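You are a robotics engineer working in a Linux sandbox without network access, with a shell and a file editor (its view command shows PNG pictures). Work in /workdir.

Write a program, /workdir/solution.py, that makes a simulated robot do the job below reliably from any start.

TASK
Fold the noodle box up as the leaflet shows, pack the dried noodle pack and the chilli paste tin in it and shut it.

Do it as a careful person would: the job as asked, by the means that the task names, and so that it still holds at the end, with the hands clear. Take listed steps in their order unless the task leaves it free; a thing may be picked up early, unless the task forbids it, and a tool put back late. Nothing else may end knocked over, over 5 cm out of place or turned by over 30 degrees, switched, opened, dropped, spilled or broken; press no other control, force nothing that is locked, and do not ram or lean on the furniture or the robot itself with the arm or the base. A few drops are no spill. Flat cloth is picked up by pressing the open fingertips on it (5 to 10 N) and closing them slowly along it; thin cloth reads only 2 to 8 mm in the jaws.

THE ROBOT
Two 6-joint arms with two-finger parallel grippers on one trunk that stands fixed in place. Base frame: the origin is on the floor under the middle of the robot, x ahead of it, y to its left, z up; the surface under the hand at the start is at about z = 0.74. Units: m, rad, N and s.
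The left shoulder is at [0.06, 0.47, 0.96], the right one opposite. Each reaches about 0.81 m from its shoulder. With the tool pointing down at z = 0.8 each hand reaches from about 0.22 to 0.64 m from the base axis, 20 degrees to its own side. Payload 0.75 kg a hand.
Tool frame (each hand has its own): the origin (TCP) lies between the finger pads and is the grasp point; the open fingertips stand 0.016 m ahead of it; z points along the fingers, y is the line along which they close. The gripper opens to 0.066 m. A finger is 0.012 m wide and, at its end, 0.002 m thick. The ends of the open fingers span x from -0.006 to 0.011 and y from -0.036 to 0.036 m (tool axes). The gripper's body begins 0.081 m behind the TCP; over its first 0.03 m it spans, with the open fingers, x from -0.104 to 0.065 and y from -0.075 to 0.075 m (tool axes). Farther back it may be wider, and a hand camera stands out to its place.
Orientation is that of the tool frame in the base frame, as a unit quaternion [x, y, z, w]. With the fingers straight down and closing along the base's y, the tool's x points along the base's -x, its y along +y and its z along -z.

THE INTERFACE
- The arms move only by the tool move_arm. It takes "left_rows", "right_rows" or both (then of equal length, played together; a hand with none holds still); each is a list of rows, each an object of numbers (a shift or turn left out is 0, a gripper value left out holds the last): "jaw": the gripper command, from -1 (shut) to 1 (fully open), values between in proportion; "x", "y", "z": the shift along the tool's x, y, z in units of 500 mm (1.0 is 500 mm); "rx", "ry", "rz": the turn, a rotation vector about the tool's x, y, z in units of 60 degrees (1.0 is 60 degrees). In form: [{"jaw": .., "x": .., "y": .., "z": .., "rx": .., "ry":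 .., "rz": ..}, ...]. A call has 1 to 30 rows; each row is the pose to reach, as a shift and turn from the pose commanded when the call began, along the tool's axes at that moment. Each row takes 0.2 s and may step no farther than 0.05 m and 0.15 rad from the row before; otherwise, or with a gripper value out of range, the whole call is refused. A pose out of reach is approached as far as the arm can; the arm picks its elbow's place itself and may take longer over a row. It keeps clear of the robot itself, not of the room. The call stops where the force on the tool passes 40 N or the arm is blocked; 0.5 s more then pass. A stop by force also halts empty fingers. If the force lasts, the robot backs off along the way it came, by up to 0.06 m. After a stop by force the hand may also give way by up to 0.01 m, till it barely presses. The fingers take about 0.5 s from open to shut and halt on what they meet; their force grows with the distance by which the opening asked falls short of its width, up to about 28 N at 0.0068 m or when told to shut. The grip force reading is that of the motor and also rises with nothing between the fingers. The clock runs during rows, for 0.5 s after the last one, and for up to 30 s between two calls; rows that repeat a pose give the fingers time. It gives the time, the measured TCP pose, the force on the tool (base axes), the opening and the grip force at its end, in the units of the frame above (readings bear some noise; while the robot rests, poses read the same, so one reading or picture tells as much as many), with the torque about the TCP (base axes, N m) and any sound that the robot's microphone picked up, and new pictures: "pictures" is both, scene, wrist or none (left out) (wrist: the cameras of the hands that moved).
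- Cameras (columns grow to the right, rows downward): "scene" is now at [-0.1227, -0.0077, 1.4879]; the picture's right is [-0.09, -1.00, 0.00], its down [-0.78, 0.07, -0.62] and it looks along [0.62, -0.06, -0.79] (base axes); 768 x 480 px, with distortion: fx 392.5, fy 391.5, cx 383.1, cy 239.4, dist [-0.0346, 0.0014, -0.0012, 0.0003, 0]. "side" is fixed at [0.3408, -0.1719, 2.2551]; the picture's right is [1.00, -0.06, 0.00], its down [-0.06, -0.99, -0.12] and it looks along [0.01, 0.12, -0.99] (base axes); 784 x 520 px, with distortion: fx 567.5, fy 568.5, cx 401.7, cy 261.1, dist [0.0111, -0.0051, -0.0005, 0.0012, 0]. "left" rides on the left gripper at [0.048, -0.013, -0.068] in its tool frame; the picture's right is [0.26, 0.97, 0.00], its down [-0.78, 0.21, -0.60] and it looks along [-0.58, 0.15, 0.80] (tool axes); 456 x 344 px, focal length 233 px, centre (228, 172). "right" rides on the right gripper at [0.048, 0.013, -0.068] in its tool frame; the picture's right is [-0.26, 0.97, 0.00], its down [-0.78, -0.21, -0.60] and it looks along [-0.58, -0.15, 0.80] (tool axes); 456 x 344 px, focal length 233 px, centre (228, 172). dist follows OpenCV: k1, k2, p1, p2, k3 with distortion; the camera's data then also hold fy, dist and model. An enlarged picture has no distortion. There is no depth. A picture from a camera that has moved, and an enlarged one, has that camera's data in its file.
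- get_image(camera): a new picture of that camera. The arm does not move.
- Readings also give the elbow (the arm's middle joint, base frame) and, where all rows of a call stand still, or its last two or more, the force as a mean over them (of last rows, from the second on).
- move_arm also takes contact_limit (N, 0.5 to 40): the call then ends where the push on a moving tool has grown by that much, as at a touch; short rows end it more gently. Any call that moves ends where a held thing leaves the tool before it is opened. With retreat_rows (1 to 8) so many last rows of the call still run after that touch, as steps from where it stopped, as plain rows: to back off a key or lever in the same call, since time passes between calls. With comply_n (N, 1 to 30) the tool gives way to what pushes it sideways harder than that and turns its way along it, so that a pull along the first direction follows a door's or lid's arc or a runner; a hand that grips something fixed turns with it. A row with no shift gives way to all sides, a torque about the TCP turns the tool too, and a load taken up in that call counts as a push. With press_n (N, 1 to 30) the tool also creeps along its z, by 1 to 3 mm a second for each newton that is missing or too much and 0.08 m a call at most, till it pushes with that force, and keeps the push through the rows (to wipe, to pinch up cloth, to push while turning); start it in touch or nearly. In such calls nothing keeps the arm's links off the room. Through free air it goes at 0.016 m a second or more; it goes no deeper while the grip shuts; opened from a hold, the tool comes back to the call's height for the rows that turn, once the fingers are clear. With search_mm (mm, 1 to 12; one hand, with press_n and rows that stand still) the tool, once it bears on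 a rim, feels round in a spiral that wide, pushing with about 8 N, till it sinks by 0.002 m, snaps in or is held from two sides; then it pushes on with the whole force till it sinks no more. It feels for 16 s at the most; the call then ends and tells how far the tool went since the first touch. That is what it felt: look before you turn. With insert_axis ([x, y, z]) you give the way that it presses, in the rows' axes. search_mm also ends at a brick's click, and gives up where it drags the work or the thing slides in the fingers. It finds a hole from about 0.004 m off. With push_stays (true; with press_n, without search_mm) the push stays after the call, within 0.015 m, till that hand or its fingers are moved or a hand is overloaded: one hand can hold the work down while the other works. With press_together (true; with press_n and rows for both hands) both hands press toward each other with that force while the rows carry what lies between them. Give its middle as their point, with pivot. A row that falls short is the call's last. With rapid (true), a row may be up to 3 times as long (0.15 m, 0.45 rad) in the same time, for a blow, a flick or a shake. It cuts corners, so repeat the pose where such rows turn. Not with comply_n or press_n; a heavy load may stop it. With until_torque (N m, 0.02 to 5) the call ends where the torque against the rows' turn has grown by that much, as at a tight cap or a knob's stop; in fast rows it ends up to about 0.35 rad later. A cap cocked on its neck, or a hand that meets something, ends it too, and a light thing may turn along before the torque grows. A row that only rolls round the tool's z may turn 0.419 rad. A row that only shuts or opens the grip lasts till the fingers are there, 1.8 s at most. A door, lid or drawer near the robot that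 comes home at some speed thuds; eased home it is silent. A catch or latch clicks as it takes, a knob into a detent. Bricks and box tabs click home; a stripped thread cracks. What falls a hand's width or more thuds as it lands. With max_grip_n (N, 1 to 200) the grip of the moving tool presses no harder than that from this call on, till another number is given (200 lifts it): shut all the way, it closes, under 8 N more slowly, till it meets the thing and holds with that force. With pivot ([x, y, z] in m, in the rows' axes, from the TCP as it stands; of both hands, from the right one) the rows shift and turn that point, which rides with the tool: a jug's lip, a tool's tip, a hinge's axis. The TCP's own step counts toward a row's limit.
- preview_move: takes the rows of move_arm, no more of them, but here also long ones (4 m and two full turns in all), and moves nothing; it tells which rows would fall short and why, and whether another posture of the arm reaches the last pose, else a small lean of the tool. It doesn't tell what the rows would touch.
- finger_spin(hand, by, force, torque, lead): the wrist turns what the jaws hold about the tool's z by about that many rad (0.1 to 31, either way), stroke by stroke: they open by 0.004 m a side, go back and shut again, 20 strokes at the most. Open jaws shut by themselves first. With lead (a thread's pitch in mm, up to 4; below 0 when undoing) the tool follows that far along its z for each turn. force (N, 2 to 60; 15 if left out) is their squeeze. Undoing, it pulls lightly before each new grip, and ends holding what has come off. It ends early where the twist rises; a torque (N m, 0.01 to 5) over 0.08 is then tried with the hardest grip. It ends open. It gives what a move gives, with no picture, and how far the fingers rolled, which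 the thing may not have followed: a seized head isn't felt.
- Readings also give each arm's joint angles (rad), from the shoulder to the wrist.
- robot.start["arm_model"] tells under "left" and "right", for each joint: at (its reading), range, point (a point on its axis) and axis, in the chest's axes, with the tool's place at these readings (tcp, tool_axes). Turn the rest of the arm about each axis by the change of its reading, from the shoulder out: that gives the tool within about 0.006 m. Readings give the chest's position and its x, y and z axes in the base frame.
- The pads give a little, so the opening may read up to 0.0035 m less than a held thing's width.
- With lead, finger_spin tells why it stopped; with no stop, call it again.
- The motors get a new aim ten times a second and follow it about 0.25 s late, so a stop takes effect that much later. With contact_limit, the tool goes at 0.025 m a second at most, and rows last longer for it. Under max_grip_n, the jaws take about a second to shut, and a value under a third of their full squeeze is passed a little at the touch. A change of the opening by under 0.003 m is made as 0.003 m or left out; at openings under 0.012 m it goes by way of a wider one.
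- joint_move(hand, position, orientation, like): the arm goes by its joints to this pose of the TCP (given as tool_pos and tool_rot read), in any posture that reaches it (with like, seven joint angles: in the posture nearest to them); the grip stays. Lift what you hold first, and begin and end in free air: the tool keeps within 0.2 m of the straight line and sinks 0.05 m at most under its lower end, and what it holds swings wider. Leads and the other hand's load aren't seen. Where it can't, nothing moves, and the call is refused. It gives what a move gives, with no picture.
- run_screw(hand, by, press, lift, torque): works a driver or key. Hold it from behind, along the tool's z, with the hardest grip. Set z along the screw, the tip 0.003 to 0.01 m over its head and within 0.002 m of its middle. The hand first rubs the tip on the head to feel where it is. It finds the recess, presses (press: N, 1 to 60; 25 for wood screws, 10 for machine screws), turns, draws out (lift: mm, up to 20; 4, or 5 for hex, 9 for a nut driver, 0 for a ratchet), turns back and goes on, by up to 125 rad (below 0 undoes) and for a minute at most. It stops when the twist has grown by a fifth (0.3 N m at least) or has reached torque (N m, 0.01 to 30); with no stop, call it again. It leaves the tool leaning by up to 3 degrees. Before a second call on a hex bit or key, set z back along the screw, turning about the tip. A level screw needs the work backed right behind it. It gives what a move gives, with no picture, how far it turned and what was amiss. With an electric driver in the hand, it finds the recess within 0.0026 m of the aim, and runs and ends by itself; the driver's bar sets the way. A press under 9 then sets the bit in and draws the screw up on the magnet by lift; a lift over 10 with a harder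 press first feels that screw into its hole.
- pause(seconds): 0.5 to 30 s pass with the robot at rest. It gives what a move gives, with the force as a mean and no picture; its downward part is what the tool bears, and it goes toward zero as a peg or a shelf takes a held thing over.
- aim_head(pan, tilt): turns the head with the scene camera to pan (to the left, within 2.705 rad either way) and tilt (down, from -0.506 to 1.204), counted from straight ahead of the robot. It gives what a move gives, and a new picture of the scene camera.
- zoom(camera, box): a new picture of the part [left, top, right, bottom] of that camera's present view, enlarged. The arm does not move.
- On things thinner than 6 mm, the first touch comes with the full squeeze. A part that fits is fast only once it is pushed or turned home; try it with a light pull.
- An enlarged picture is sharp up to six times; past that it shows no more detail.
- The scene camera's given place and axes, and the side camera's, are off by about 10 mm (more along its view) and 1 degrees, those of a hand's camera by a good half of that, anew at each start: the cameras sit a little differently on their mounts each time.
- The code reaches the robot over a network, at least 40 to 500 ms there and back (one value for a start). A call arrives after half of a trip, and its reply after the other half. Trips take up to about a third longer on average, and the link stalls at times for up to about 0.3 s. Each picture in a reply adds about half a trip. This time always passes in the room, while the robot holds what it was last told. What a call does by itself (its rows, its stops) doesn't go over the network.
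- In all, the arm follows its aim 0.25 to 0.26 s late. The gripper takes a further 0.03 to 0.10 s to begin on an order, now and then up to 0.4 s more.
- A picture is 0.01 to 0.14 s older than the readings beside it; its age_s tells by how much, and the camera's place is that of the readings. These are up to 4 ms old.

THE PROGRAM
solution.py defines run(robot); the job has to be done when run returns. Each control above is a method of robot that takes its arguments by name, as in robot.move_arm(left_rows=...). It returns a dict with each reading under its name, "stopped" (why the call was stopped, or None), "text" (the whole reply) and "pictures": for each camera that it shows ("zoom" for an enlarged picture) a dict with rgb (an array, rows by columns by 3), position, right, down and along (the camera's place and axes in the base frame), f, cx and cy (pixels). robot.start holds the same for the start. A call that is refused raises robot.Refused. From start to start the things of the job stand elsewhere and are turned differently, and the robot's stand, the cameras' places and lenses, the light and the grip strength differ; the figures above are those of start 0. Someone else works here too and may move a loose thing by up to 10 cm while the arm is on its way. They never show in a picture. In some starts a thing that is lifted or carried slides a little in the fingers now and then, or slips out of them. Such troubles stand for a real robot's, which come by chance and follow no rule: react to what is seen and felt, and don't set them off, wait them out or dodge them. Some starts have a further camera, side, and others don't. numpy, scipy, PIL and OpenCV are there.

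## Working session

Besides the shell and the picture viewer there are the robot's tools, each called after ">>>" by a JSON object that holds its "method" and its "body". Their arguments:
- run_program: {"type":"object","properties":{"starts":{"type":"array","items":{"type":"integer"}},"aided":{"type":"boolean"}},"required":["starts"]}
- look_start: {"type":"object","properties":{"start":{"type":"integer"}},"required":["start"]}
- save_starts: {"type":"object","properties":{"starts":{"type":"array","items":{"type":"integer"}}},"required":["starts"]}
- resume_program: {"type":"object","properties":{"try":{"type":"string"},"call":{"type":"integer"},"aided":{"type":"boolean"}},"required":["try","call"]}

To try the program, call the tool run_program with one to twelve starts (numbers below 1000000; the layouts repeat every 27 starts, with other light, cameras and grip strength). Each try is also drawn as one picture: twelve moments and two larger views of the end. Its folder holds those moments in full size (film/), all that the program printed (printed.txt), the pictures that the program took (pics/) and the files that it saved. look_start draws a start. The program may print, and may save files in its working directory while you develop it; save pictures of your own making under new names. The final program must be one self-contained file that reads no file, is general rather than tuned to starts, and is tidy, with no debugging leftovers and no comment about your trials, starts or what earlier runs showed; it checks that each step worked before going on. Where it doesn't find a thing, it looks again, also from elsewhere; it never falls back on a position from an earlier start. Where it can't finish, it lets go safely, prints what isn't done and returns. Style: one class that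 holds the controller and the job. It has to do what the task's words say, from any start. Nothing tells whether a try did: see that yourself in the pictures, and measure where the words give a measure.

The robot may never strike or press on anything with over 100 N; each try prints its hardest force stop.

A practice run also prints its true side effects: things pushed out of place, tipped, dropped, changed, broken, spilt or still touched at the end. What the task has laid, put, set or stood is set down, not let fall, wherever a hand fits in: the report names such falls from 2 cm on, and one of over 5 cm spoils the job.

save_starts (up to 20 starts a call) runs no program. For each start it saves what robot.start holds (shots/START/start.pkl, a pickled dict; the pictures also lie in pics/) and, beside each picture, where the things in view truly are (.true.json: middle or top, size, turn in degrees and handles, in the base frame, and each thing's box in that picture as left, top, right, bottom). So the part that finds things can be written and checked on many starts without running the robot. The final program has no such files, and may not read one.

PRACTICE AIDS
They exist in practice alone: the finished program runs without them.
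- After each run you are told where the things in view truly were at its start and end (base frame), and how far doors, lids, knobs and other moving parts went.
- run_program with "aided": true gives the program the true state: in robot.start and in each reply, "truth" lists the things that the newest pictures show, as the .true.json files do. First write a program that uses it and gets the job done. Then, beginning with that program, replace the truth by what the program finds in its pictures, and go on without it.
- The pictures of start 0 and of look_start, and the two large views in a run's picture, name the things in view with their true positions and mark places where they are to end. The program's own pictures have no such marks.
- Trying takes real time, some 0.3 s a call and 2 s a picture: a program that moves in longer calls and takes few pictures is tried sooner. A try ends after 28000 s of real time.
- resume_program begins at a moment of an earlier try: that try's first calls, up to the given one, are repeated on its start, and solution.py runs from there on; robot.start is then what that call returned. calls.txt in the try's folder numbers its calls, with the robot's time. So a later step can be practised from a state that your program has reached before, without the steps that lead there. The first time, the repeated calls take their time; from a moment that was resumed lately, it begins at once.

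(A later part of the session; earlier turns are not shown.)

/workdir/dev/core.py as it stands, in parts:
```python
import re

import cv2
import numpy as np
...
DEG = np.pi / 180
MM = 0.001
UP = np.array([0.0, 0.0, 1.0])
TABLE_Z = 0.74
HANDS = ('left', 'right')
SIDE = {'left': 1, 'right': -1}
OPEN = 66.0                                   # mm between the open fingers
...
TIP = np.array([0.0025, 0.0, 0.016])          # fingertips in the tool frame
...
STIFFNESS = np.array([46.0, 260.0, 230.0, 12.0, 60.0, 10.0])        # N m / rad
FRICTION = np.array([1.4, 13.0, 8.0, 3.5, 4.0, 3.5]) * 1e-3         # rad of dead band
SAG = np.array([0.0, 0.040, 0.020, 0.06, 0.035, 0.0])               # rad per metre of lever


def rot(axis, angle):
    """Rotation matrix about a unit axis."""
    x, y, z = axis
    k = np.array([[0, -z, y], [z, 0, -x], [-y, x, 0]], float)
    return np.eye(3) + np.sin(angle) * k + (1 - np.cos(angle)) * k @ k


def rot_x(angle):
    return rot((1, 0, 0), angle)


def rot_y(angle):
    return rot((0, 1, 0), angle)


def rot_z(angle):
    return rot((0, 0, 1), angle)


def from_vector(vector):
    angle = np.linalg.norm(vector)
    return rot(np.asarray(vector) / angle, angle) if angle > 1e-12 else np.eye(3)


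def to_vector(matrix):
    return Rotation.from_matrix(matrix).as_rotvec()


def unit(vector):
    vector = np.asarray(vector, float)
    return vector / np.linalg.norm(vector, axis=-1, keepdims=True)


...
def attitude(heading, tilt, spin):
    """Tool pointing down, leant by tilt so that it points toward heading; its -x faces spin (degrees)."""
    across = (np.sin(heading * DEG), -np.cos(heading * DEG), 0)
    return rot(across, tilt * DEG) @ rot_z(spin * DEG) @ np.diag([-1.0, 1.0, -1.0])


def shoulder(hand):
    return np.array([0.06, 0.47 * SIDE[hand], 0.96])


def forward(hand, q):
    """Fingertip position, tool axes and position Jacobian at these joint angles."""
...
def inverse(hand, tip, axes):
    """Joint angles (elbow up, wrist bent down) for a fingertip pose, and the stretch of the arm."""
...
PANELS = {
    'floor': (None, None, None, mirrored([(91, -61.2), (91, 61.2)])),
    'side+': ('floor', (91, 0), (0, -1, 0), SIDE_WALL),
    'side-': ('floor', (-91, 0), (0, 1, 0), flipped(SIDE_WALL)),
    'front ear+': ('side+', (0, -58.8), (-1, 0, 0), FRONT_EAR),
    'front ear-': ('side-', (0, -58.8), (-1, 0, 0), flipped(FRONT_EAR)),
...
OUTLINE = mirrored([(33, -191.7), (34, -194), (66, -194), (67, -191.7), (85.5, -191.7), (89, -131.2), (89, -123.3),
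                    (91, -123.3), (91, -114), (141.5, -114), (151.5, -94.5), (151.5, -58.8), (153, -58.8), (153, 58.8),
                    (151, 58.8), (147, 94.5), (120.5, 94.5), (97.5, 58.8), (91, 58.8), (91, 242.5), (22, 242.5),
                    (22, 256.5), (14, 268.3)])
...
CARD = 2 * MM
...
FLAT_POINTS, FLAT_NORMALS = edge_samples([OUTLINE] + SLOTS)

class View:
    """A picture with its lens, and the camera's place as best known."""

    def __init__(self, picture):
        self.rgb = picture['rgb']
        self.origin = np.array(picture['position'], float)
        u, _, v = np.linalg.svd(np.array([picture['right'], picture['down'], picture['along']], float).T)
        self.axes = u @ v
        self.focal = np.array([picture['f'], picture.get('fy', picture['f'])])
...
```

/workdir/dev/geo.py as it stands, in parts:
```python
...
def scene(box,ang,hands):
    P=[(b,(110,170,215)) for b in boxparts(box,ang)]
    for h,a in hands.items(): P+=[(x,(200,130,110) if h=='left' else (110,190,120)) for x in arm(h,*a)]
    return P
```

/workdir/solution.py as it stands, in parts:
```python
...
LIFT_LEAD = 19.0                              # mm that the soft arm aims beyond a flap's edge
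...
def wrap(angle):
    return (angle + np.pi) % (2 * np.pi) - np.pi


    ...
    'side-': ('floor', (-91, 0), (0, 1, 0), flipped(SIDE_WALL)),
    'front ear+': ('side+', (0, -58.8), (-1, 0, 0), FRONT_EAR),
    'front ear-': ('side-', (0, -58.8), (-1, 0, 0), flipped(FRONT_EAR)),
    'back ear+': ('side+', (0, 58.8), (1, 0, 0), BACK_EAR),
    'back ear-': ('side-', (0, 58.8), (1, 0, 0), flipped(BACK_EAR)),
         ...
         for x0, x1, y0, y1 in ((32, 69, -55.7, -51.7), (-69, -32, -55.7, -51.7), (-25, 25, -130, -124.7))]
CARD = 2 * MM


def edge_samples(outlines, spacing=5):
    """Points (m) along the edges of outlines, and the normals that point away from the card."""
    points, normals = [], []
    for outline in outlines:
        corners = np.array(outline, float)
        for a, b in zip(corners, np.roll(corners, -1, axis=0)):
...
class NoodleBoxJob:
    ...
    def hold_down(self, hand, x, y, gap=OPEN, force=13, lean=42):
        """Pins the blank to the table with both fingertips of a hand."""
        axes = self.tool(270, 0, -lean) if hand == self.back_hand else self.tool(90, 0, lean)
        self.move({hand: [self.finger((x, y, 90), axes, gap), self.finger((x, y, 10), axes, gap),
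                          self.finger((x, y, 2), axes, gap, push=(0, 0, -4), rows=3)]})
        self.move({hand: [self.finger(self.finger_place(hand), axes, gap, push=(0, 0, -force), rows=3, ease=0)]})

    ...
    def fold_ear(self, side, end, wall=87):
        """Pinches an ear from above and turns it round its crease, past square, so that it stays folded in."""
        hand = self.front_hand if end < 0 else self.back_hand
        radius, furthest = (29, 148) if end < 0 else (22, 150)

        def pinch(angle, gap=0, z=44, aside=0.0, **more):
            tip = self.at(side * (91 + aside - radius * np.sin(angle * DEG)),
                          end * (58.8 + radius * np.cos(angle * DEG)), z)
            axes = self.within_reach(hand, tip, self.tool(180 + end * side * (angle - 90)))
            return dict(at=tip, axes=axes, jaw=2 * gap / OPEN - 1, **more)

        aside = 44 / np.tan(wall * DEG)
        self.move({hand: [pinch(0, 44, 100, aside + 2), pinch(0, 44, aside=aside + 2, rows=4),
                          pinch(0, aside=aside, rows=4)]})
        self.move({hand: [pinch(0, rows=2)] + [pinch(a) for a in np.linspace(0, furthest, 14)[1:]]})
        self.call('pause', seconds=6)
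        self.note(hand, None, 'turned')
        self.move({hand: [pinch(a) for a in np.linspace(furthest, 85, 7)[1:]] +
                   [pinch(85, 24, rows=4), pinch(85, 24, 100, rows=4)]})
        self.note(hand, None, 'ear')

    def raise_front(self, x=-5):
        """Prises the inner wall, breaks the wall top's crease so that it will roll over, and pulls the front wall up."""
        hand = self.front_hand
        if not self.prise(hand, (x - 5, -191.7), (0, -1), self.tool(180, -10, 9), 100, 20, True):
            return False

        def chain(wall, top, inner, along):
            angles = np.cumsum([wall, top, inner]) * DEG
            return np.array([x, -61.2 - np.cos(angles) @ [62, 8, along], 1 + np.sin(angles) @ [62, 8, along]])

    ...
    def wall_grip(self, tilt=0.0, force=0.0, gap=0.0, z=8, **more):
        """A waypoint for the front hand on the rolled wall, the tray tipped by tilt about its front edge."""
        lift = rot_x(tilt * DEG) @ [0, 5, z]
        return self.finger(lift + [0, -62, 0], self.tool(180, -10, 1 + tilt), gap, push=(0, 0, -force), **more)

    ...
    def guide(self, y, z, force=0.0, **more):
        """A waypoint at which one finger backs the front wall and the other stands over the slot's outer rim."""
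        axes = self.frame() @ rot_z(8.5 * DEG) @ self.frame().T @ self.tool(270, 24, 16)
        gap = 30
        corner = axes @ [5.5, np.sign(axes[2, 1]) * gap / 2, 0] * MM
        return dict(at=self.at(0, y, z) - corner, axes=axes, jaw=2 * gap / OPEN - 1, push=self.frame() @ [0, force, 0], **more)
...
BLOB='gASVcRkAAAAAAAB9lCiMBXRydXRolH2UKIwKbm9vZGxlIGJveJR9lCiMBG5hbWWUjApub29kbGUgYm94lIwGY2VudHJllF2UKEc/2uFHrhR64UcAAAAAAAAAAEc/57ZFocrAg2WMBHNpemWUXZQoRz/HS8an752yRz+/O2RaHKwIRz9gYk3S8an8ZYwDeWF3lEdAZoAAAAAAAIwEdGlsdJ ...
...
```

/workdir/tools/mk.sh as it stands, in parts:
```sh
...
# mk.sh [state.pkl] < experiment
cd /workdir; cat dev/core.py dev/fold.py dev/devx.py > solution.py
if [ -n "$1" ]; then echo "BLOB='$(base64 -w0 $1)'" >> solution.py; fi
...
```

View /workdir/tmp/sheet.jpg

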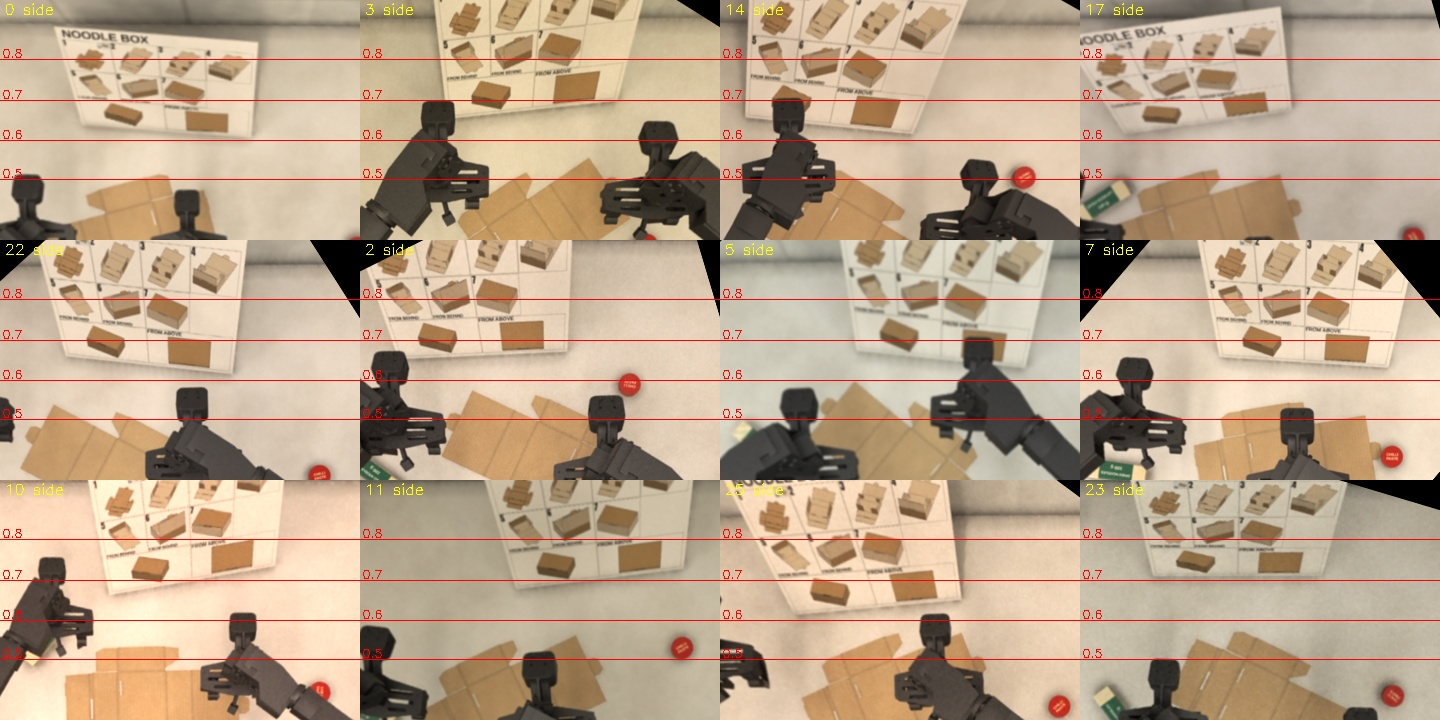

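```bash
cd /workdir && mkdir -p src && python3 - <<'E'
core=open('dev/core.py').read()
head=core[:core.index('class View:')]
head=head.replace("import re\n\n",'"""Folds a flat noodle box with two arms, packs the noodles and the tin in it and shuts it."""\nimport re\nfrom types import SimpleNamespace\n\n')
open('src/a_model.py','w').write(head.rstrip()+'\n')
E
cat >> src/a_model.py <<'E'


def panel_frames(folds):
    """The turn and shift (mm, box frame) of each panel when its creases stand at these angles (degrees)."""
    frames = {'floor': (np.eye(3), np.zeros(3))}
    for name, (parent, crease, axis, _) in PANELS.items():
        if parent:
            turn, hinge = rot(axis, folds[name] * DEG), np.array([*crease, 1.0])
            frames[name] = frames[parent][0] @ turn, frames[parent][0] @ (hinge - turn @ hinge) + frames[parent][1]
    return frames


# ---------------------------------------------------------------- the goods (mm)
# colour: the channel that stands out, the one it beats and by how much; patch: that coloured part, and its depth;
# turns: the headings that it may be gripped by; place and headings: how it lies in the box
PACK = SimpleNamespace(name='dried noodle pack', size=(145, 46, 19), colour=(1, 0, 0.10), patch=(84, 46, 19),
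                       turns=(0, 180), place=(0, 29), headings=(0, 180))
TIN = SimpleNamespace(name='chilli paste tin', size=(54, 54, 17), colour=(0, 1, 0.24), patch=(54, 54, 5),
                      turns=range(0, 360, 15), place=(24, -23), headings=(90, 270))
GRIP_HEIGHT = 6.0
E
cat > src/b_view.py <<'E'


# ---------------------------------------------------------------- pictures
def make_view(picture):
    """A picture with its lens and its camera's place."""
    u, _, v = np.linalg.svd(np.array([picture['right'], picture['down'], picture['along']], float).T)
    return SimpleNamespace(image=cv2.GaussianBlur(picture['rgb'].astype(np.float32), (0, 0), 0.8), hand=None,
                           origin=np.array(picture['position'], float), axes=u @ v, dist=picture.get('dist'),
                           focal=np.array([picture['f'], picture.get('fy', picture['f'])]),
                           centre=np.array([picture['cx'], picture['cy']]) - 0.5)


def project(view, points, place=None):
    """The pixels of points, seen from the view's own place or from another (origin, axes)."""
    origin, axes = place or (view.origin, view.axes)
    d = (points - origin) @ axes
    xy = d[..., :2] / np.maximum(d[..., 2:], 1e-3)
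    if view.dist is not None:
        k1, k2, p1, p2, k3 = view.dist
        x, y = xy[..., 0], xy[..., 1]
        r2 = np.minimum(x * x + y * y, 3.0)
        gain = 1 + r2 * (k1 + r2 * (k2 + r2 * k3))
        xy = np.stack([x * gain + 2 * p1 * x * y + p2 * (r2 + 2 * x * x),
                       y * gain + p1 * (r2 + 2 * y * y) + 2 * p2 * x * y], -1)
    return xy * view.focal + view.centre


def sample(image, pixels, outside=0.0, order=1):
    return map_coordinates(image, [pixels[..., 1], pixels[..., 0]], order=order, cval=outside)


def warmth_of(colours):
    """How much redder than blue the colours are: high on card, low on the table."""
    return (colours[..., 0] - colours[..., 2]) / (colours.sum(-1) + 20)


def hidden_in(view):
    """Where the robot's own dark parts are."""
    value = view.image.max(-1)
    dark = (value < 0.5 * np.percentile(value, 85)) & (warmth_of(view.image) < 0.14)
    return cv2.dilate(cv2.morphologyEx(dark.astype(np.uint8), cv2.MORPH_OPEN, np.ones((3, 3))), np.ones((7, 7)))


def plan_of(view, z, step, area=(0.1, 0.85, -0.75, 0.75)):
    """The picture laid onto a level plane: the colour and the place of each cell."""
    x, y = np.meshgrid(np.arange(area[0], area[1], step), np.arange(area[2], area[3], step), indexing='ij')
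    places = np.stack([x, y, np.full_like(x, z)], -1)
    pixels = project(view, places).astype(np.float32)
    return cv2.remap(view.image, pixels[..., 0], pixels[..., 1], cv2.INTER_LINEAR), places


def table_colour(view):
    """The colour of the bare table: the median of the less warm half of what is lit in the middle of it."""
    colours = plan_of(view, TABLE_Z, 0.01, (0.3, 0.6, -0.55, 0.55))[0].reshape(-1, 3)
    colours = colours[colours.max(1) > 0.6 * np.percentile(colours.max(1), 80)]
    return np.median(colours[warmth_of(colours) <= np.median(warmth_of(colours))], axis=0)


def search_blank(view):
    """The place and turn at which the flat blank's shape best matches the card-coloured area, and the match."""
    step = 0.005
    colours, places = plan_of(view, TABLE_Z, step)
    value, table = colours.max(-1), table_colour(view)
    evidence = np.clip((warmth_of(colours) - warmth_of(table) - 0.07) / 0.04, -1, 1) * (value > 0.5 * table.max())
    best = (None, -1.0)
    for yaw in np.arange(0, 360, 4) * DEG:
        shape = np.zeros((131, 131), np.uint8)
        corners = np.array(OUTLINE) * MM @ rot_z(yaw)[:2, :2].T / step + 65
        cv2.fillPoly(shape, [np.round(corners[:, ::-1] * 16).astype(np.int32)], 1, shift=4)
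        kernel = 2.0 * shape - cv2.dilate(shape, np.ones((11, 11)))
        match = cv2.filter2D(evidence.astype(np.float32), -1, kernel / np.abs(kernel).sum(),
                             borderType=cv2.BORDER_CONSTANT)
        cell = np.unravel_index(match.argmax(), match.shape)
        if match[cell] > best[1]:
            best = (np.array([*places[cell][:2], yaw]), match[cell])
    return best


def spot_item(view, item, z, area, white):
    """Finds the item's coloured patch on a level plane; returns its (x, y, turn) and its sides in mm, or None."""
    step = max(MM, (area[1] - area[0]) / 300)
    colours, places = plan_of(view, z, step, area)
    colours = colours * white.mean() / white
    strong, weak, margin = item.colour
    lead = (colours[..., strong] - colours[..., weak]) / (colours.sum(-1) + 20)
    mask = ((lead > margin) & (colours[..., strong] > 0.9 * colours[..., 2])).astype(np.uint8)
    mask = cv2.morphologyEx(mask, cv2.MORPH_CLOSE, np.ones((3, 3)))
    found = []
    for contour in cv2.findContours(mask, cv2.RETR_EXTERNAL, cv2.CHAIN_APPROX_NONE)[0]:
        points = places[contour[:, 0, 1], contour[:, 0, 0], :2] / MM
        middle, sides, turn = cv2.minAreaRect(points.astype(np.float32))
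        turn, sides = turn + 90 * (sides[1] > sides[0]), np.sort(sides)[::-1] + step / MM
        ratio = sides / item.patch[:2]
        filled = cv2.contourArea(contour) * (step / MM) ** 2 / sides.prod()
        if ratio.min() > 0.35 and ratio.max() < 1.6 and filled > 0.45:
            found.append((np.abs(np.log(ratio)).sum(), np.array([middle[0] * MM, middle[1] * MM, turn * DEG]), sides))
    return min(found, key=lambda f: f[0])[1:] if found else None
E
cat > src/c_move.py <<'E'


class NoodleBoxJob:
    """The controller and the job. A step that goes wrong raises RuntimeError and is tried again."""

    def __init__(self, robot):
        self.robot = robot
        self.reading = robot.start
        self.offset = {h: np.zeros(6) for h in HANDS}
        self.mount = {h: np.zeros(6) for h in HANDS}
        self.head_error = np.zeros(6)
        self.scene = self.white = self.table_front = None
        self.aim, self.sent, self.slack, self.push = {}, {}, {}, {}
        self.jaw = {h: 1.0 for h in HANDS}
        for hand in HANDS:
            self.take_over(hand)
        self.box = np.zeros(3)
        self.folds = {name: 0.0 for name in PANELS if name != 'floor'}
        self.mirror = 1
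        self.front_hand, self.back_hand = HANDS
        self.clicks = 0

    # ------------------------------------------------------------ moving
    def read_pose(self, hand):
        axes = Rotation.from_quat(self.reading[hand + '_tool_rot']).as_matrix()
        return np.array(self.reading[hand + '_tool_pos']) + axes @ TIP, axes

    def joints(self, hand):
        return inverse(hand, *self.read_pose(hand))[0]

    def pose(self, hand):
        """Where the fingertips truly are."""
        return forward(hand, self.joints(hand) + self.offset[hand])[:2]

    def opening(self, hand):
        return self.reading[hand + '_grip_width'] / MM

    def slacken(self, hand):
        """Aims at where the hand is, so that its joints rest in their friction and press on nothing."""
        self.aim[hand], self.slack[hand], self.push[hand] = self.pose(hand), np.zeros(6), np.zeros(3)

    def take_over(self, hand):
        """Starts from where the hand is; at rest the robot holds it there against its weight."""
        self.slacken(hand)
        self.sent[hand] = self.command_for(hand, *self.aim[hand], np.zeros(3))

    def call(self, control, **arguments):
        try:
            reply = getattr(self.robot, control)(**arguments)
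        except self.robot.Refused as refusal:
            for hand in HANDS:
                self.take_over(hand)
            raise RuntimeError(f'the robot refused {control}: {refusal}') from refusal
        if 'left_tool_pos' in reply:
            self.reading = reply
        self.clicks += sum(line.count('click') for line in re.findall(r'heard:.*', reply['text']))
        return reply

    def command_for(self, hand, tip, axes, push, ease=1.0):
        """The pose to command so that the soft, rubbing arm comes to this pose and pushes with this force.

        With ease below 1 a joint takes up only that share of its dead band in one row."""
        q = inverse(hand, tip, axes)[0]
        jacobian = forward(hand, q)[2]
        moved = 10 * (q - inverse(hand, *self.aim[hand])[0]) + 2 * jacobian.T @ (push - self.push[hand]) / STIFFNESS
        moved = np.clip(moved, -2 * ease * FRICTION, 2 * ease * FRICTION)
        self.slack[hand] = np.clip(self.slack[hand] + moved, -FRICTION, FRICTION)
        self.aim[hand], self.push[hand] = (tip, axes), push
        lead = self.slack[hand] + SAG * jacobian[2] + jacobian.T @ push / STIFFNESS
        return forward(hand, q - self.offset[hand] + lead)[:2]

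    def steps_along(self, hand, way, step=0.03, turn=0.11):
        """Splits waypoints (dicts of at, axes, gap, push, rows, ease) into steps of one row each."""
        (tip, axes), push, steps = self.aim[hand], self.push[hand], []
        for point in way:
            to_tip, to_axes = np.array(point.get('at', tip), float), point.get('axes', axes)
            to_push = np.array(point.get('push', push), float)
            roll = inverse(hand, to_tip, to_axes)[0][5] - inverse(hand, tip, axes)[0][5]
            roll *= -SIDE[hand] * (abs(roll) > 1.5)          # a long roll goes the way that the wrist allows
            swing = to_vector(axes.T @ to_axes @ rot_z(-roll))
            count = int(np.ceil(max(np.linalg.norm(to_tip - tip) / step, np.linalg.norm(swing + roll * UP) / turn,
                                    point.get('rows', 1)) - 1e-6))
            for s in np.arange(1, count + 1) / count:
                steps.append((point.get('gap'), tip + (to_tip - tip) * s, axes @ from_vector(swing * s) @ rot_z(roll * s),
                              push + (to_push - push) * s, point.get('ease', 1.0)))
            tip, axes, push = to_tip, to_axes, to_push
        return steps

    def move(self, ways, carrying=False, **options):
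        """Plays waypoints for one or both hands.

        Card that shifts between the fingers may end a call as a lost load would; the move then goes on."""
        steps = {h: self.steps_along(h, way) for h, way in ways.items()}
        goals = []
        for i in range(max(len(own) for own in steps.values())):
            goals.append({})
            for hand, own in steps.items():
                gap, *pose = own[min(i, len(own) - 1)]
                self.jaw[hand] = self.jaw[hand] if gap is None else min(2 * gap / OPEN - 1, 1.0)
                goals[-1][hand] = (*self.command_for(hand, *pose), self.jaw[hand])
        for _ in range(5):
            why, goals = self.play(goals, options)
            if not why:
                return
            if carrying or 'left the tool' not in why:
                break
            idle = {h: (*self.sent[h], self.jaw[h]) for h in HANDS if h not in goals[0]}
            goals = [{**idle, **goal} for goal in [goals[0]] + goals]
            for hand in HANDS:
                q = self.joints(hand)
                self.sent[hand] = forward(hand, q + SAG * forward(hand, q)[2][2])[:2]
        for hand in HANDS:
            self.take_over(hand)
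        raise RuntimeError('a move was stopped: ' + str(self.reading['stopped']))

    def play(self, goals, options):
        """Sends commanded poses as rows that keep to the step limits; returns why it stopped, and the poses left."""
        poses, last = [], self.sent
        for goal in goals:
            swing = {h: to_vector(last[h][1].T @ goal[h][1]) for h in goal}
            parts = int(np.ceil(max(max(np.linalg.norm(goal[h][0] - last[h][0]) / 0.046,
                                        np.linalg.norm(swing[h]) / 0.145, 1) for h in goal)))
            poses += [{h: (last[h][0] + (goal[h][0] - last[h][0]) * s, last[h][1] @ from_vector(swing[h] * s), goal[h][2])
                       for h in goal} for s in np.arange(1, parts + 1) / parts]
            last = goal
        for first in range(0, len(poses), 30):
            rows = {h + '_rows': self.rows_for(h, [pose[h] for pose in poses[first:first + 30]]) for h in poses[0]}
            reply = self.call('move_arm', **rows, **options)
            if reply['stopped']:
                row = re.search(r'stopped in row (\d+)', reply['text'])
                return reply['text'], poses[min(first + (int(row[1]) - 1 if row else 29), len(poses) - 1):]
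        return None, []

    def rows_for(self, hand, poses):
        start, start_axes = self.sent[hand]
        rows = []
        for tip, axes, jaw in poses:
            shift = start_axes.T @ ((tip - axes @ TIP) - (start - start_axes @ TIP)) / 0.5
            turn = to_vector(start_axes.T @ axes) / (60 * DEG)
            rows.append(dict(zip(('x', 'y', 'z', 'rx', 'ry', 'rz', 'jaw'), map(float, (*shift, *turn, jaw)))))
        self.sent[hand] = poses[-1][:2]
        return rows

    def jump(self, hand, tip, axes):
        """Goes to a pose in free air by the joints, which also fixes the arm's posture and commanded pose."""
        tip, axes = self.sent[hand] = self.command_for(hand, tip, axes, np.zeros(3))
        like = np.insert(inverse(hand, tip, axes)[0], 2, 0.0)
        self.call('joint_move', hand=hand, position=(tip - axes @ TIP).tolist(),
                  orientation=Rotation.from_matrix(axes).as_quat().tolist(), like=like.tolist())

    @staticmethod
    def rest_pose(hand):
        return np.array([0.33, 0.42 * SIDE[hand], 1.0]), attitude(0, 0, -10 * SIDE[hand])

    def rise(self, hand, height):
        """A waypoint straight above the hand's aim, at least height mm over the table."""
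        tip = self.aim[hand][0]
        return dict(at=[tip[0], tip[1], max(tip[2], TABLE_Z + height * MM)], push=[0, 0, 0])

    def rest(self, *hands):
        """Takes hands that are clear of the card out of the head camera's way."""
        ways = {h: [dict(zip(('at', 'axes'), self.rest_pose(h)), push=[0, 0, 0])] for h in hands
                if np.linalg.norm(self.aim[h][0] - self.rest_pose(h)[0]) > 0.02}
        if ways:
            self.move(ways)

    def let_up(self, *hands):
        """Eases fingertips off what they press on and lifts them."""
        self.move({h: [dict(at=self.pose(h)[0], push=[0, 0, -1], rows=3),
                       dict(at=self.pose(h)[0] + 0.01 * UP, push=[0, 0, 0], rows=2),
                       dict(at=self.pose(h)[0] + 0.1 * UP)] for h in hands})

    def withdraw(self):
        """Lets go of whatever the hands hold or press on, and takes them away upward and outward."""
        for hand in sorted(HANDS, key=lambda h: np.linalg.norm(self.push[h])):
            tip, axes = self.pose(hand)
            if np.linalg.norm(tip - self.rest_pose(hand)[0]) > 0.03:
                back = tip - 0.04 * axes[:, 2]
                self.move({hand: [dict(at=tip, axes=axes, push=[0, 0, 0], gap=self.opening(hand) + 10, rows=4),
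                                  dict(at=back, rows=4)]}, max_grip_n=200)
                self.move({hand: [self.rise(hand, 130)]})
                self.jump(hand, *self.rest_pose(hand))

    @staticmethod
    def within_reach(hand, tip, axes, reach=0.572):
        """An attitude leant outward as far as need be for the arm to reach this point without straightening."""
        across = unit(np.cross(tip - shoulder(hand), UP))
        for lean in np.arange(0, 40) * DEG:
            if inverse(hand, tip, rot(across, lean) @ axes)[1] < reach:
                break
        return rot(across, lean) @ axes

    @staticmethod
    def strain(hand, tip, axes):
        """How awkward a pose is for the arm: infinite where it is out of range or meets the robot's stand."""
        q, stretch = inverse(hand, tip, axes)
        body = tip + HAND_BODY @ axes.T
        if (stretch > 0.578 or not 0.2 < q[4] < 2.1 or abs(q[5]) > 2.9
                or np.any((body[:, 0] < STAND[0]) & (body[:, 2] < STAND[1]))
                or np.linalg.norm((body - shoulder(hand))[:, :2], axis=1).min() < 0.1):
            return np.inf
        return 0.1 * q[5] ** 2 + 0.3 * q[3] ** 2 + 2 * max(0.6 - q[4], 0) + 50 * max(stretch - 0.565, 0)

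    # ------------------------------------------------------------ the box's frame
    def frame(self, box=None):
        """The box's axes; its x is mirrored where need be, so that it points toward the robot."""
        return rot_z((self.box if box is None else box)[2]) * [self.mirror, 1, 1]

    def at(self, x, y, z=0.0, box=None):
        """A point given in mm in the box's frame (z from the table), in the base frame."""
        box = self.box if box is None else box
        return np.array([box[0], box[1], TABLE_Z]) + self.frame(box) @ np.array([x, y, z]) * MM

    def local(self, point):
        return (point - self.at(0, 0)) @ self.frame() / MM

    def tool(self, spin, toward_x=0.0, toward_y=0.0):
        """A tool attitude in the box's frame: pointing down, leant toward x and y, its -x facing spin (degrees)."""
        roll, pitch = rot_y(-toward_x * DEG), rot_x(toward_y * DEG)
        lean = pitch @ roll if abs(np.sin(spin * DEG)) < 0.7 else roll @ pitch
        return self.frame() @ lean @ attitude(0, 0, spin) * [1, self.mirror, 1]

    def finger_offset(self, axes, gap, toward):
        """From the middle of the fingertips to the lowest pad corner of the finger that lies toward (x, y)."""
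        side = np.sign(axes[:, 1] @ self.frame() @ [*toward, 0])
        return axes @ [np.clip(-axes[2, 0] * 10, -1, 1) * 5.5, side * gap / 2, 0] * MM

    def finger(self, point, axes, gap=OPEN, toward=(0, 0), push=(0, 0, 0), **more):
        """A waypoint for one finger at a point of the box's frame, the jaws gap mm apart."""
        return dict(at=self.at(*point) - self.finger_offset(axes, gap, toward), axes=axes, gap=gap,
                    push=self.frame() @ push, **more)

    def finger_place(self, hand, gap=OPEN, toward=(0, 0)):
        tip, axes = self.pose(hand)
        return self.local(tip + self.finger_offset(axes, gap, toward))

    # ------------------------------------------------------------ the cameras
    def head_view(self, picture):
        view = make_view(picture)
        view.told = view.origin, view.axes
        view.origin, view.axes = self.head_place(view, self.head_error)
        return view

    @staticmethod
    def head_place(view, error):
        return view.told[0] + error[:3], from_vector(error[3:]) @ view.told[1]

    def look_round(self):
        self.scene = self.head_view(self.call('get_image', camera='scene')['pictures']['scene'])
        return self.scene

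    def look_at(self, points, margin):
        """An enlarged picture by the head's camera of these points and a margin (m) round them."""
        size = np.array(self.scene.image.shape[1::-1])
        pixels = project(self.scene, np.atleast_2d(points))
        spare = margin / np.linalg.norm(np.mean(np.atleast_2d(points), 0) - self.scene.origin) * self.scene.focal[0]
        half = np.clip(((np.ptp(pixels, axis=0) / 2 + spare) / size).max(), 1 / 12, 1 / 2) * size
        middle = np.clip((pixels.min(0) + pixels.max(0)) / 2, half, size - half)
        box = [int(v) for v in (*(middle - half), *(middle + half))]
        return self.head_view(self.call('zoom', camera='scene', box=box)['pictures']['zoom'])

    def hand_view(self, hand):
        view = make_view(self.call('get_image', camera=hand)['pictures'][hand])
        tip, axes = self.read_pose(hand)
        view.hand, view.joints = hand, self.joints(hand)
        view.told = axes.T @ (view.origin - tip), axes.T @ view.axes
        view.origin, view.axes = self.hand_place(view, self.offset[hand], self.mount[hand])
        return view

    @staticmethod
    def hand_place(view, offset, mount):
        tip, axes, _ = forward(view.hand, view.joints + offset)
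        return tip + axes @ (view.told[0] + mount[:3]), axes @ from_vector(mount[3:]) @ view.told[1]

    # ------------------------------------------------------------ calibrating on the flat blank
    def match_flat(self, view, reach):
        """Finds the flat blank's edges in a view whose place may be off; returns their points, pixels and normals."""
        turn, middle = rot_z(self.box[2]), self.at(0, 0)
        facing = (((view.origin - middle) @ turn - FLAT_POINTS) * FLAT_NORMALS).sum(1) > 0
        own = FLAT_POINTS + np.outer(~facing, UP) * CARD
        points, along = own @ turn.T + middle, np.cross(UP, FLAT_NORMALS) @ turn.T
        warmth, hidden = warmth_of(view.image), hidden_in(view)

        def seen(error, these):
            return project(view, these, (view.origin + error[:3], from_vector(error[3:]) @ view.axes))

        error = np.zeros(6)
        for radius in np.maximum(reach * np.array([1, 0.8, 0.6, 0.4, 0.25, 0.15, 0.1, 0.0]), 3):
            pixels = seen(error, points)
            tangent = seen(error, points + along * MM) - pixels
            normal = unit(np.stack([-tangent[:, 1], tangent[:, 0]], 1) + 1e-9)
            shifts = np.arange(-radius, radius + 0.1, 0.25 if radius < 5 else 0.5)
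            line = pixels[:, None] + shifts[:, None] * normal[:, None]
            fall = sample(warmth, line - 0.7 * normal[:, None]) - sample(warmth, line + 0.7 * normal[:, None])
            fall[sample(hidden, line, 1, 0) > 0] = 0
            good = fall.max(1) > 0.015
            if good.sum() < 30:
                return None
            found = (pixels + shifts[fall.argmax(1)][:, None] * normal)[good]

            def misses(e):
                return ((seen(e, points[good]) - found) * normal[good]).sum(1)

            error = least_squares(lambda e: np.r_[misses(e), e[:3] / 0.02, e[3:] / 0.1], error, loss='cauchy',
                                  f_scale=max(radius / 5, 0.7), max_nfev=15).x
        close = np.abs(misses(error)) < 1.5
        if close.sum() < 60 or close.mean() < 0.7:
            return None
        return own[good][close], found[close], normal[good][close]

    def fit_calibration(self, matches):
        """Fits the blank's place, the joints' zero errors and the cameras' mounts to all edges seen."""
        spread = np.r_[[0.03, 0.03, 0.1], [0.012] * 3, [0.02] * 3, np.tile([0.04] * 6 + [0.007] * 3 + [0.012] * 3, 2)]
        start = np.r_[self.box, np.zeros(30)]

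        def split(scaled):
            v = start + scaled * spread
            return v[:3], v[3:9], {'left': v[9:15], 'right': v[21:27]}, {'left': v[15:21], 'right': v[27:33]}

        def misses(scaled):
            box, head, offset, mount = split(scaled)
            out = [scaled]
            for view, (own, found, normal) in matches:
                hand = view.hand
                place = self.hand_place(view, offset[hand], mount[hand]) if hand else self.head_place(view, head)
                pixels = project(view, own @ rot_z(box[2]).T + [box[0], box[1], TABLE_Z], place)
                out.append(((pixels - found) * normal).sum(1) / (2.0 if hand else 1.0))
            return np.concatenate(out)

        fit = least_squares(misses, np.zeros(33), max_nfev=20)
        self.misfit = 2 * np.std(fit.fun[33:])
        if self.misfit > 2.5:
            raise RuntimeError('the views of the blank do not agree')
        self.box, self.head_error, self.offset, self.mount = split(fit.x)
        for hand in HANDS:
            self.aim[hand] = self.pose(hand)

    def find_blank(self):
        """Looks for the flat blank, straight ahead first, then to either side."""
        for pan, tilt in ((0, 0.95), (0.4, 0.9), (-0.4, 0.9), (0, 0.7)):
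            self.scene = self.head_view(self.call('aim_head', pan=pan, tilt=tilt)['pictures']['scene'])
            self.box, match = search_blank(self.scene)
            if match > 0.45:
                self.white = table_colour(self.scene)
                return
        raise RuntimeError('the flat blank is nowhere to be seen')

    def calibrate(self):
        """Finds the blank, and from its edges in all three cameras where the hands and cameras truly are."""
        for hand in HANDS:
            self.jump(hand, *self.rest_pose(hand))
        self.find_blank()
        outline = np.array([self.at(*corner) for corner in OUTLINE])
        view = self.look_at(outline, 0.03)
        matches = [(view, self.match_flat(view, 20))]
        middle = self.at(0, 30)
        middle[0] = max(middle[0], 0.42)
        for ahead, aside, height, heading, tilt, spin in (
                (-0.10, 0.16, 0.17, -54, 12, -54), (-0.08, 0.15, 0.13, -54, 25, -110), (-0.03, 0.16, 0.14, -60, 12, 0),
                (-0.10, 0.14, 0.12, -15, 25, -20), (-0.04, 0.14, 0.14, -100, 25, -75), (-0.08, 0.16, 0.15, -60, 20, -140)):
            tips = {h: middle + [ahead, aside * SIDE[h], height] for h in HANDS}
            self.move({h: [dict(at=tips[h], gap=OPEN, axes=self.within_reach(
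                h, tips[h], attitude(heading * SIDE[h], tilt, spin * SIDE[h]))), dict(rows=3)] for h in HANDS})
            for hand in HANDS:
                view = self.hand_view(hand)
                matches.append((view, self.match_flat(view, 30)))
        self.rest(*HANDS)
        view = self.look_at(outline, 0.03)
        matches = [m for m in matches + [(view, self.match_flat(view, 20))] if m[1]]
        seen_by = [view.hand for view, _ in matches]
        if seen_by.count(None) < 2 or min(seen_by.count(h) for h in HANDS) < 4:
            raise RuntimeError('too few clear views of the blank')
        self.fit_calibration(matches)
        self.look_round()
        self.mirror = 1 if np.cos(self.box[2]) < 0 else -1
        self.front_hand, self.back_hand = HANDS[::self.mirror]
        self.table_front = self.box[0] - 0.135
E
python3 - <<'E'
p='/workdir/src/a_model.py'; s=open(p).read()
s=s.replace("""SAG = np.array([0.0, 0.040, 0.020, 0.06, 0.035, 0.0])               # rad per metre of lever
""","""SAG = np.array([0.0, 0.040, 0.020, 0.06, 0.035, 0.0])               # rad per metre of lever
HAND_BODY = MM * np.array([(x, y, -92) for x in (-24, 24) for y in (-76, 76)] +
                          [(-104, -26, -110), (-104, 26, -110), (65, -25, -88), (65, 25, -88)])
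STAND = (0.195, 0.845)                        # the robot's stand lies behind this x and below this z
""")
open(p,'w').write(s)
E
```

```text
(no output)
```

```bash
cd /workdir && cat > src/d_track.py <<'E'

    # ------------------------------------------------------------ following the box
    def card_corners(self):
        frames = panel_frames(self.folds)
        return np.array([self.at(*(frames[name][0] @ [*corner, 1] + frames[name][1]))
                         for name, panel in PANELS.items() for corner in panel[3]])

    def observe(self, expected=None):
        """Measures the box's place, and the angles of the creases for which an expected angle is given."""
        self.folds.update(expected or {})

    def check_unmoved(self):
        before = self.box
        self.observe()
        if not self.lies_at(before):
            raise RuntimeError('the box has been moved')

    def lies_at(self, place):
        return np.linalg.norm((self.box - place)[:2]) < 0.012 and abs(wrap(self.box[2] - place[2])) < 5 * DEG
E
cat > src/e_job.py <<'E'

    # ------------------------------------------------------------ placing and holding the box
    def work_place(self, aside):
        """A place of the box, square to the robot and aside mm toward the front hand."""
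        ahead = np.clip(self.found_at - (0.045 if aside > 50 else 0.06), 0.41, 0.435)
        return np.array([ahead, aside * MM * self.mirror, np.pi * (self.mirror > 0)])

    def bring_to(self, aside):
        """Slides the box to where both arms reach what is to be done next."""
        goal = self.work_place(aside)
        for _ in range(3):
            if self.lies_at(goal):
                return
            (self.slide_tray if self.folds['inner'] > 75 else self.drag_blank)(goal)
            self.rest(*HANDS)
            self.observe()
        if not self.lies_at(goal):
            raise RuntimeError('the box does not slide into place')

    def track_to(self, goal, point):
        """The box's places on a way to the goal, in steps of 8 mm for this point of it."""
        change = np.array([*(goal - self.box)[:2], wrap(goal[2] - self.box[2])])
        count = int((np.linalg.norm(change[:2]) + abs(change[2]) * np.linalg.norm(point) * MM) / 0.008) + 2
        return [self.box + change * s for s in np.linspace(0, 1, count + 1)]

    def drag_blank(self, goal):
        """Presses a fingertip of each hand on the flat panels and slides the blank to the goal."""
        spots, axes = {}, {}
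        for hand, y in ((self.front_hand, -115 if self.folds['front'] < 15 else -10), (self.back_hand, 165)):
            span = 60 if abs(y) > 50 else 20
            spots[hand] = min(((x, y) for x in range(-span, span + 1, 20)), key=lambda p: abs(self.at(*p)[0] - 0.38))
            out = max(((self.at(*spots[hand], 0, box) - shoulder(hand))[:2] for box in (self.box, goal)),
                      key=np.linalg.norm)
            heading = np.arctan2(out[1], out[0]) / DEG
            axes[hand] = attitude(heading, np.arcsin(np.clip((np.linalg.norm(out) - 0.51) / 0.216, 0, 0.75)) / DEG, heading)
        self.move({h: [dict(at=self.at(*spots[h], 90), axes=axes[h], gap=0)] for h in HANDS})
        self.check_unmoved()
        self.move({h: [dict(at=self.at(*spots[h], 10)), dict(at=self.at(*spots[h], 2), push=[0, 0, -5], rows=3)]
                   for h in HANDS})
        self.check_unmoved()
        held = {h: self.local(self.pose(h)[0]) for h in HANDS}
        ways, extra = {}, {h: np.zeros(3) for h in HANDS}
        for hand in HANDS:
            track = np.array([self.at(*held[hand], box) for box in self.track_to(goal, (60, 165))])
            ways[hand] = [dict(at=b, push=1.3 * unit(b - a + 1e-9) + [0, 0, -5]) for a, b in zip(track, track[1:])]
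        self.move(ways)
        for _ in range(4):
            miss = {h: (self.at(*held[h], goal) - self.pose(h)[0]) * [1, 1, 0] for h in HANDS}
            if max(np.linalg.norm(m) for m in miss.values()) < 0.005:
                break
            for hand in HANDS:
                extra[hand] += 0.8 * miss[hand]
            self.move({h: [dict(at=self.at(*held[h], goal) + extra[h], rows=3)] for h in HANDS})
        self.box = goal
        self.let_up(*HANDS)

    def wall_grip(self, tilt=0.0, force=0.0, gap=0.0, z=8, **more):
        """A waypoint for the front hand on the rolled wall, the tray tipped by tilt about its front edge."""
        lift = rot_x(tilt * DEG) @ [0, 5, z]
        return self.finger(lift + [0, -62, 0], self.tool(180, -10, 1 + tilt), gap, push=(0, 0, -force), **more)

    def take_wall(self):
        self.move({self.front_hand: [self.wall_grip(gap=40, z=110)]})
        self.check_unmoved()
        self.move({self.front_hand: [self.wall_grip(gap=40, z=30, rows=5), self.wall_grip(gap=26, z=22, rows=2)]})

    def leave_wall(self):
        self.move({self.front_hand: [self.wall_grip(gap=26, z=22, rows=4), self.wall_grip(gap=40, z=120)]})

    def slide_tray(self, goal):
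        """Pinches the rolled wall and slides the tray to the goal."""
        hand = self.front_hand
        self.take_wall()
        way = [self.wall_grip(z=22, rows=4)]
        for self.box in self.track_to(goal, (60, 60)):
            way.append(self.wall_grip(z=22))
        self.move({hand: way + [dict(rows=3)]})
        self.leave_wall()

    def hold_down(self, hand, x, y, gap=OPEN, force=13, lean=42):
        """Pins the blank to the table with both fingertips of a hand."""
        axes = self.tool(270, 0, -lean) if hand == self.back_hand else self.tool(90, 0, lean)
        self.move({hand: [self.finger((x, y, 100), axes, gap)]})
        self.check_unmoved()
        self.move({hand: [self.finger((x, y, 10), axes, gap), self.finger((x, y, 2), axes, gap, push=(0, 0, -4), rows=3)]})
        self.move({hand: [self.finger(self.finger_place(hand), axes, gap, push=(0, 0, -force), rows=3, ease=0)]})
        self.check_unmoved()

    # ------------------------------------------------------------ sides and ears
    def prise(self, edge, out, axes, length, top):
        """Raises a flat flap's edge by the friction of a front-hand finger; returns its next waypoints' maker.

        The soft waist joint alone brings the finger to the edge and pushes, which keeps it level.
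        The finger is turned so that its lowest corner leads, which meets the edge square.
        A first nip leaves the edge a little off the table, so that the pad gets below it at the second."""
        hand, edge, out = self.front_hand, np.array([*edge, 0.0]), np.array([*out, 0.0])
        arm = (self.at(*edge) - shoulder(hand)) * [1, 1, 0]
        across = unit(np.cross(UP, arm)) @ self.frame()
        inward, outside = -np.sign(across @ out), 6 / abs(across @ out)
        before = edge - inward * outside * across
        axes = max((axes @ rot_z(turn * DEG) for turn in (-18, 18)), key=lambda a: abs(a[2, 1]))

        def finger(point, **more):
            return self.finger(point, axes, toward=out[:2], **more)

        def swung(height, lead=1.0, **more):
            turn = rot_z(inward * (outside + lead * LIFT_LEAD) * MM / np.linalg.norm(arm))
            arc = self.frame() @ (height * UP + (np.sqrt(length ** 2 - height ** 2) - length) * out) * MM
            return dict(at=shoulder(hand) + turn @ (start[0] - shoulder(hand)) + arc, axes=turn @ start[1], **more)

        self.move({hand: [finger(before + 100 * UP)]})
        for onward in ([(3, -0.4, 8)], [(h, 1.0, 2) for h in np.linspace(11, top, 8)]):
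            self.move({hand: [finger(before + 10 * UP), finger(before + 4 * UP, rows=2),
                              finger(before, push=(0, 0, -3), rows=4)]})
            self.slacken(hand)
            start = self.aim[hand]
            self.move({hand: [dict(rows=3, ease=0), swung(0, rows=10, ease=0), dict(rows=2, ease=0)]})
            self.move({hand: [swung(1, rows=10, ease=0.05), swung(8, rows=8)]})
            self.move({hand: [swung(height, lead, rows=rows) for height, lead, rows in onward]})
        held_back = -inward * (self.pose(hand)[0] - self.aim[hand][0]) @ self.frame() @ across / MM
        return held_back > 0.25 * LIFT_LEAD, [swung(0.7 * top, 0.3, rows=4), finger(edge + 0.5 * top * UP + 12 * out, rows=4),
                                              finger(edge + 100 * UP + 12 * out)]

    def side_attitude(self, side):
        for lean in range(12, 46):
            axes = self.tool(90, -9 * side, lean)
            if inverse(self.front_hand, self.at(135 * side, -25), axes)[1] < 0.568:
                break
        return axes

    def prise_sides(self):
        """Lifts the edges of both sides so far that they stay off the table."""
        self.bring_to(SIDES_ASIDE)
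        self.hold_down(self.back_hand, -18, -22, 20, 14)
        for side in (1, -1):
            name = panel('side', side)
            for _ in range(5):
                if self.folds[name] > 8:
                    break
                self.move({self.front_hand: [self.finger((100 * side, -170, 130), self.side_attitude(side))]})
                way_out = self.prise((153 * side, -30), (side, 0), self.side_attitude(side), 62, 32)[1]
                self.move({self.front_hand: way_out + [self.finger((100 * side, -170, 130), self.side_attitude(side))]})
                self.rest(self.front_hand)
                self.observe({name: 14})
            if self.folds[name] <= 8:
                raise RuntimeError('a side stays flat on the table')
        self.let_up(self.back_hand)
        self.rest(self.back_hand)

    def fold_side(self, side, furthest):
        """Gets a finger under a prised side, carries it round its crease to an angle, waits and follows it back."""
        hand, axes = self.front_hand, self.side_attitude(side)
        crease, out = np.array([91.0 * side, -30, 1]), np.array([side, 0.0, 0.0])

        def finger(angle, reach=45.0, **more):
            point = crease + reach * (np.cos(angle * DEG) * out + np.sin(angle * DEG) * UP)
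            return self.finger(point + 3 * UP * max(angle - 90, 0) / 90, axes, toward=out[:2], **more)

        first = 5 if self.folds[panel('side', side)] < 45 else self.folds[panel('side', side)] - 20
        entry = finger(4, 76) if first == 5 else finger(first)
        over = [finger(a, rows=2) for a in np.linspace(72, furthest - 8, 6)]
        self.move({hand: [dict(entry, at=entry['at'] + 0.09 * UP), entry, dict(rows=2)]})
        self.move({hand: [finger(a, np.interp(a, (5, 60), (50, 45)), rows=2) for a in np.arange(first, 61, 11)] +
                   over + [dict(rows=2)]})
        aim = furthest - 8
        for _ in range(4):
            place = self.finger_place(hand, toward=out[:2]) - crease
            short = furthest - np.arctan2(place[2], place @ out) / DEG
            if short < 2.5:
                break
            aim += min(0.8 * short, 12)
            self.move({hand: [finger(aim, rows=3), dict(rows=2)]})
        self.call('pause', seconds=10)
        self.move({hand: over[::-1] + [finger(70, 100)]})

    def raise_sides(self):
        """Folds both sides well past square, so that they spring back to stand upright."""
        self.bring_to(SIDES_ASIDE)
        self.hold_down(self.back_hand, 0, 92)
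        for side in (-1, 1):
            name, furthest = panel('side', side), 145
            for _ in range(3):
                if self.folds[name] > 83:
                    break
                self.fold_side(side, furthest)
                self.rest(self.front_hand)
                self.observe({name: 87})
                furthest = min(furthest + np.clip(1.5 * (88 - self.folds[name]), 0, 12) * (self.folds[name] > 60), 165)
            if self.folds[name] < 78:
                raise RuntimeError('a side does not stand up')
        self.let_up(self.back_hand)
        self.rest(self.back_hand)

    def fold_ear(self, hand, side, end, furthest):
        """Pinches an ear from above and turns it round its crease, past square, so that it stays folded in."""
        radius, first = 29 if end < 0 else 22, self.folds[panel('front ear' if end < 0 else 'back ear', side)]

        def pinch(angle, gap=0, z=44, aside=0.0, **more):
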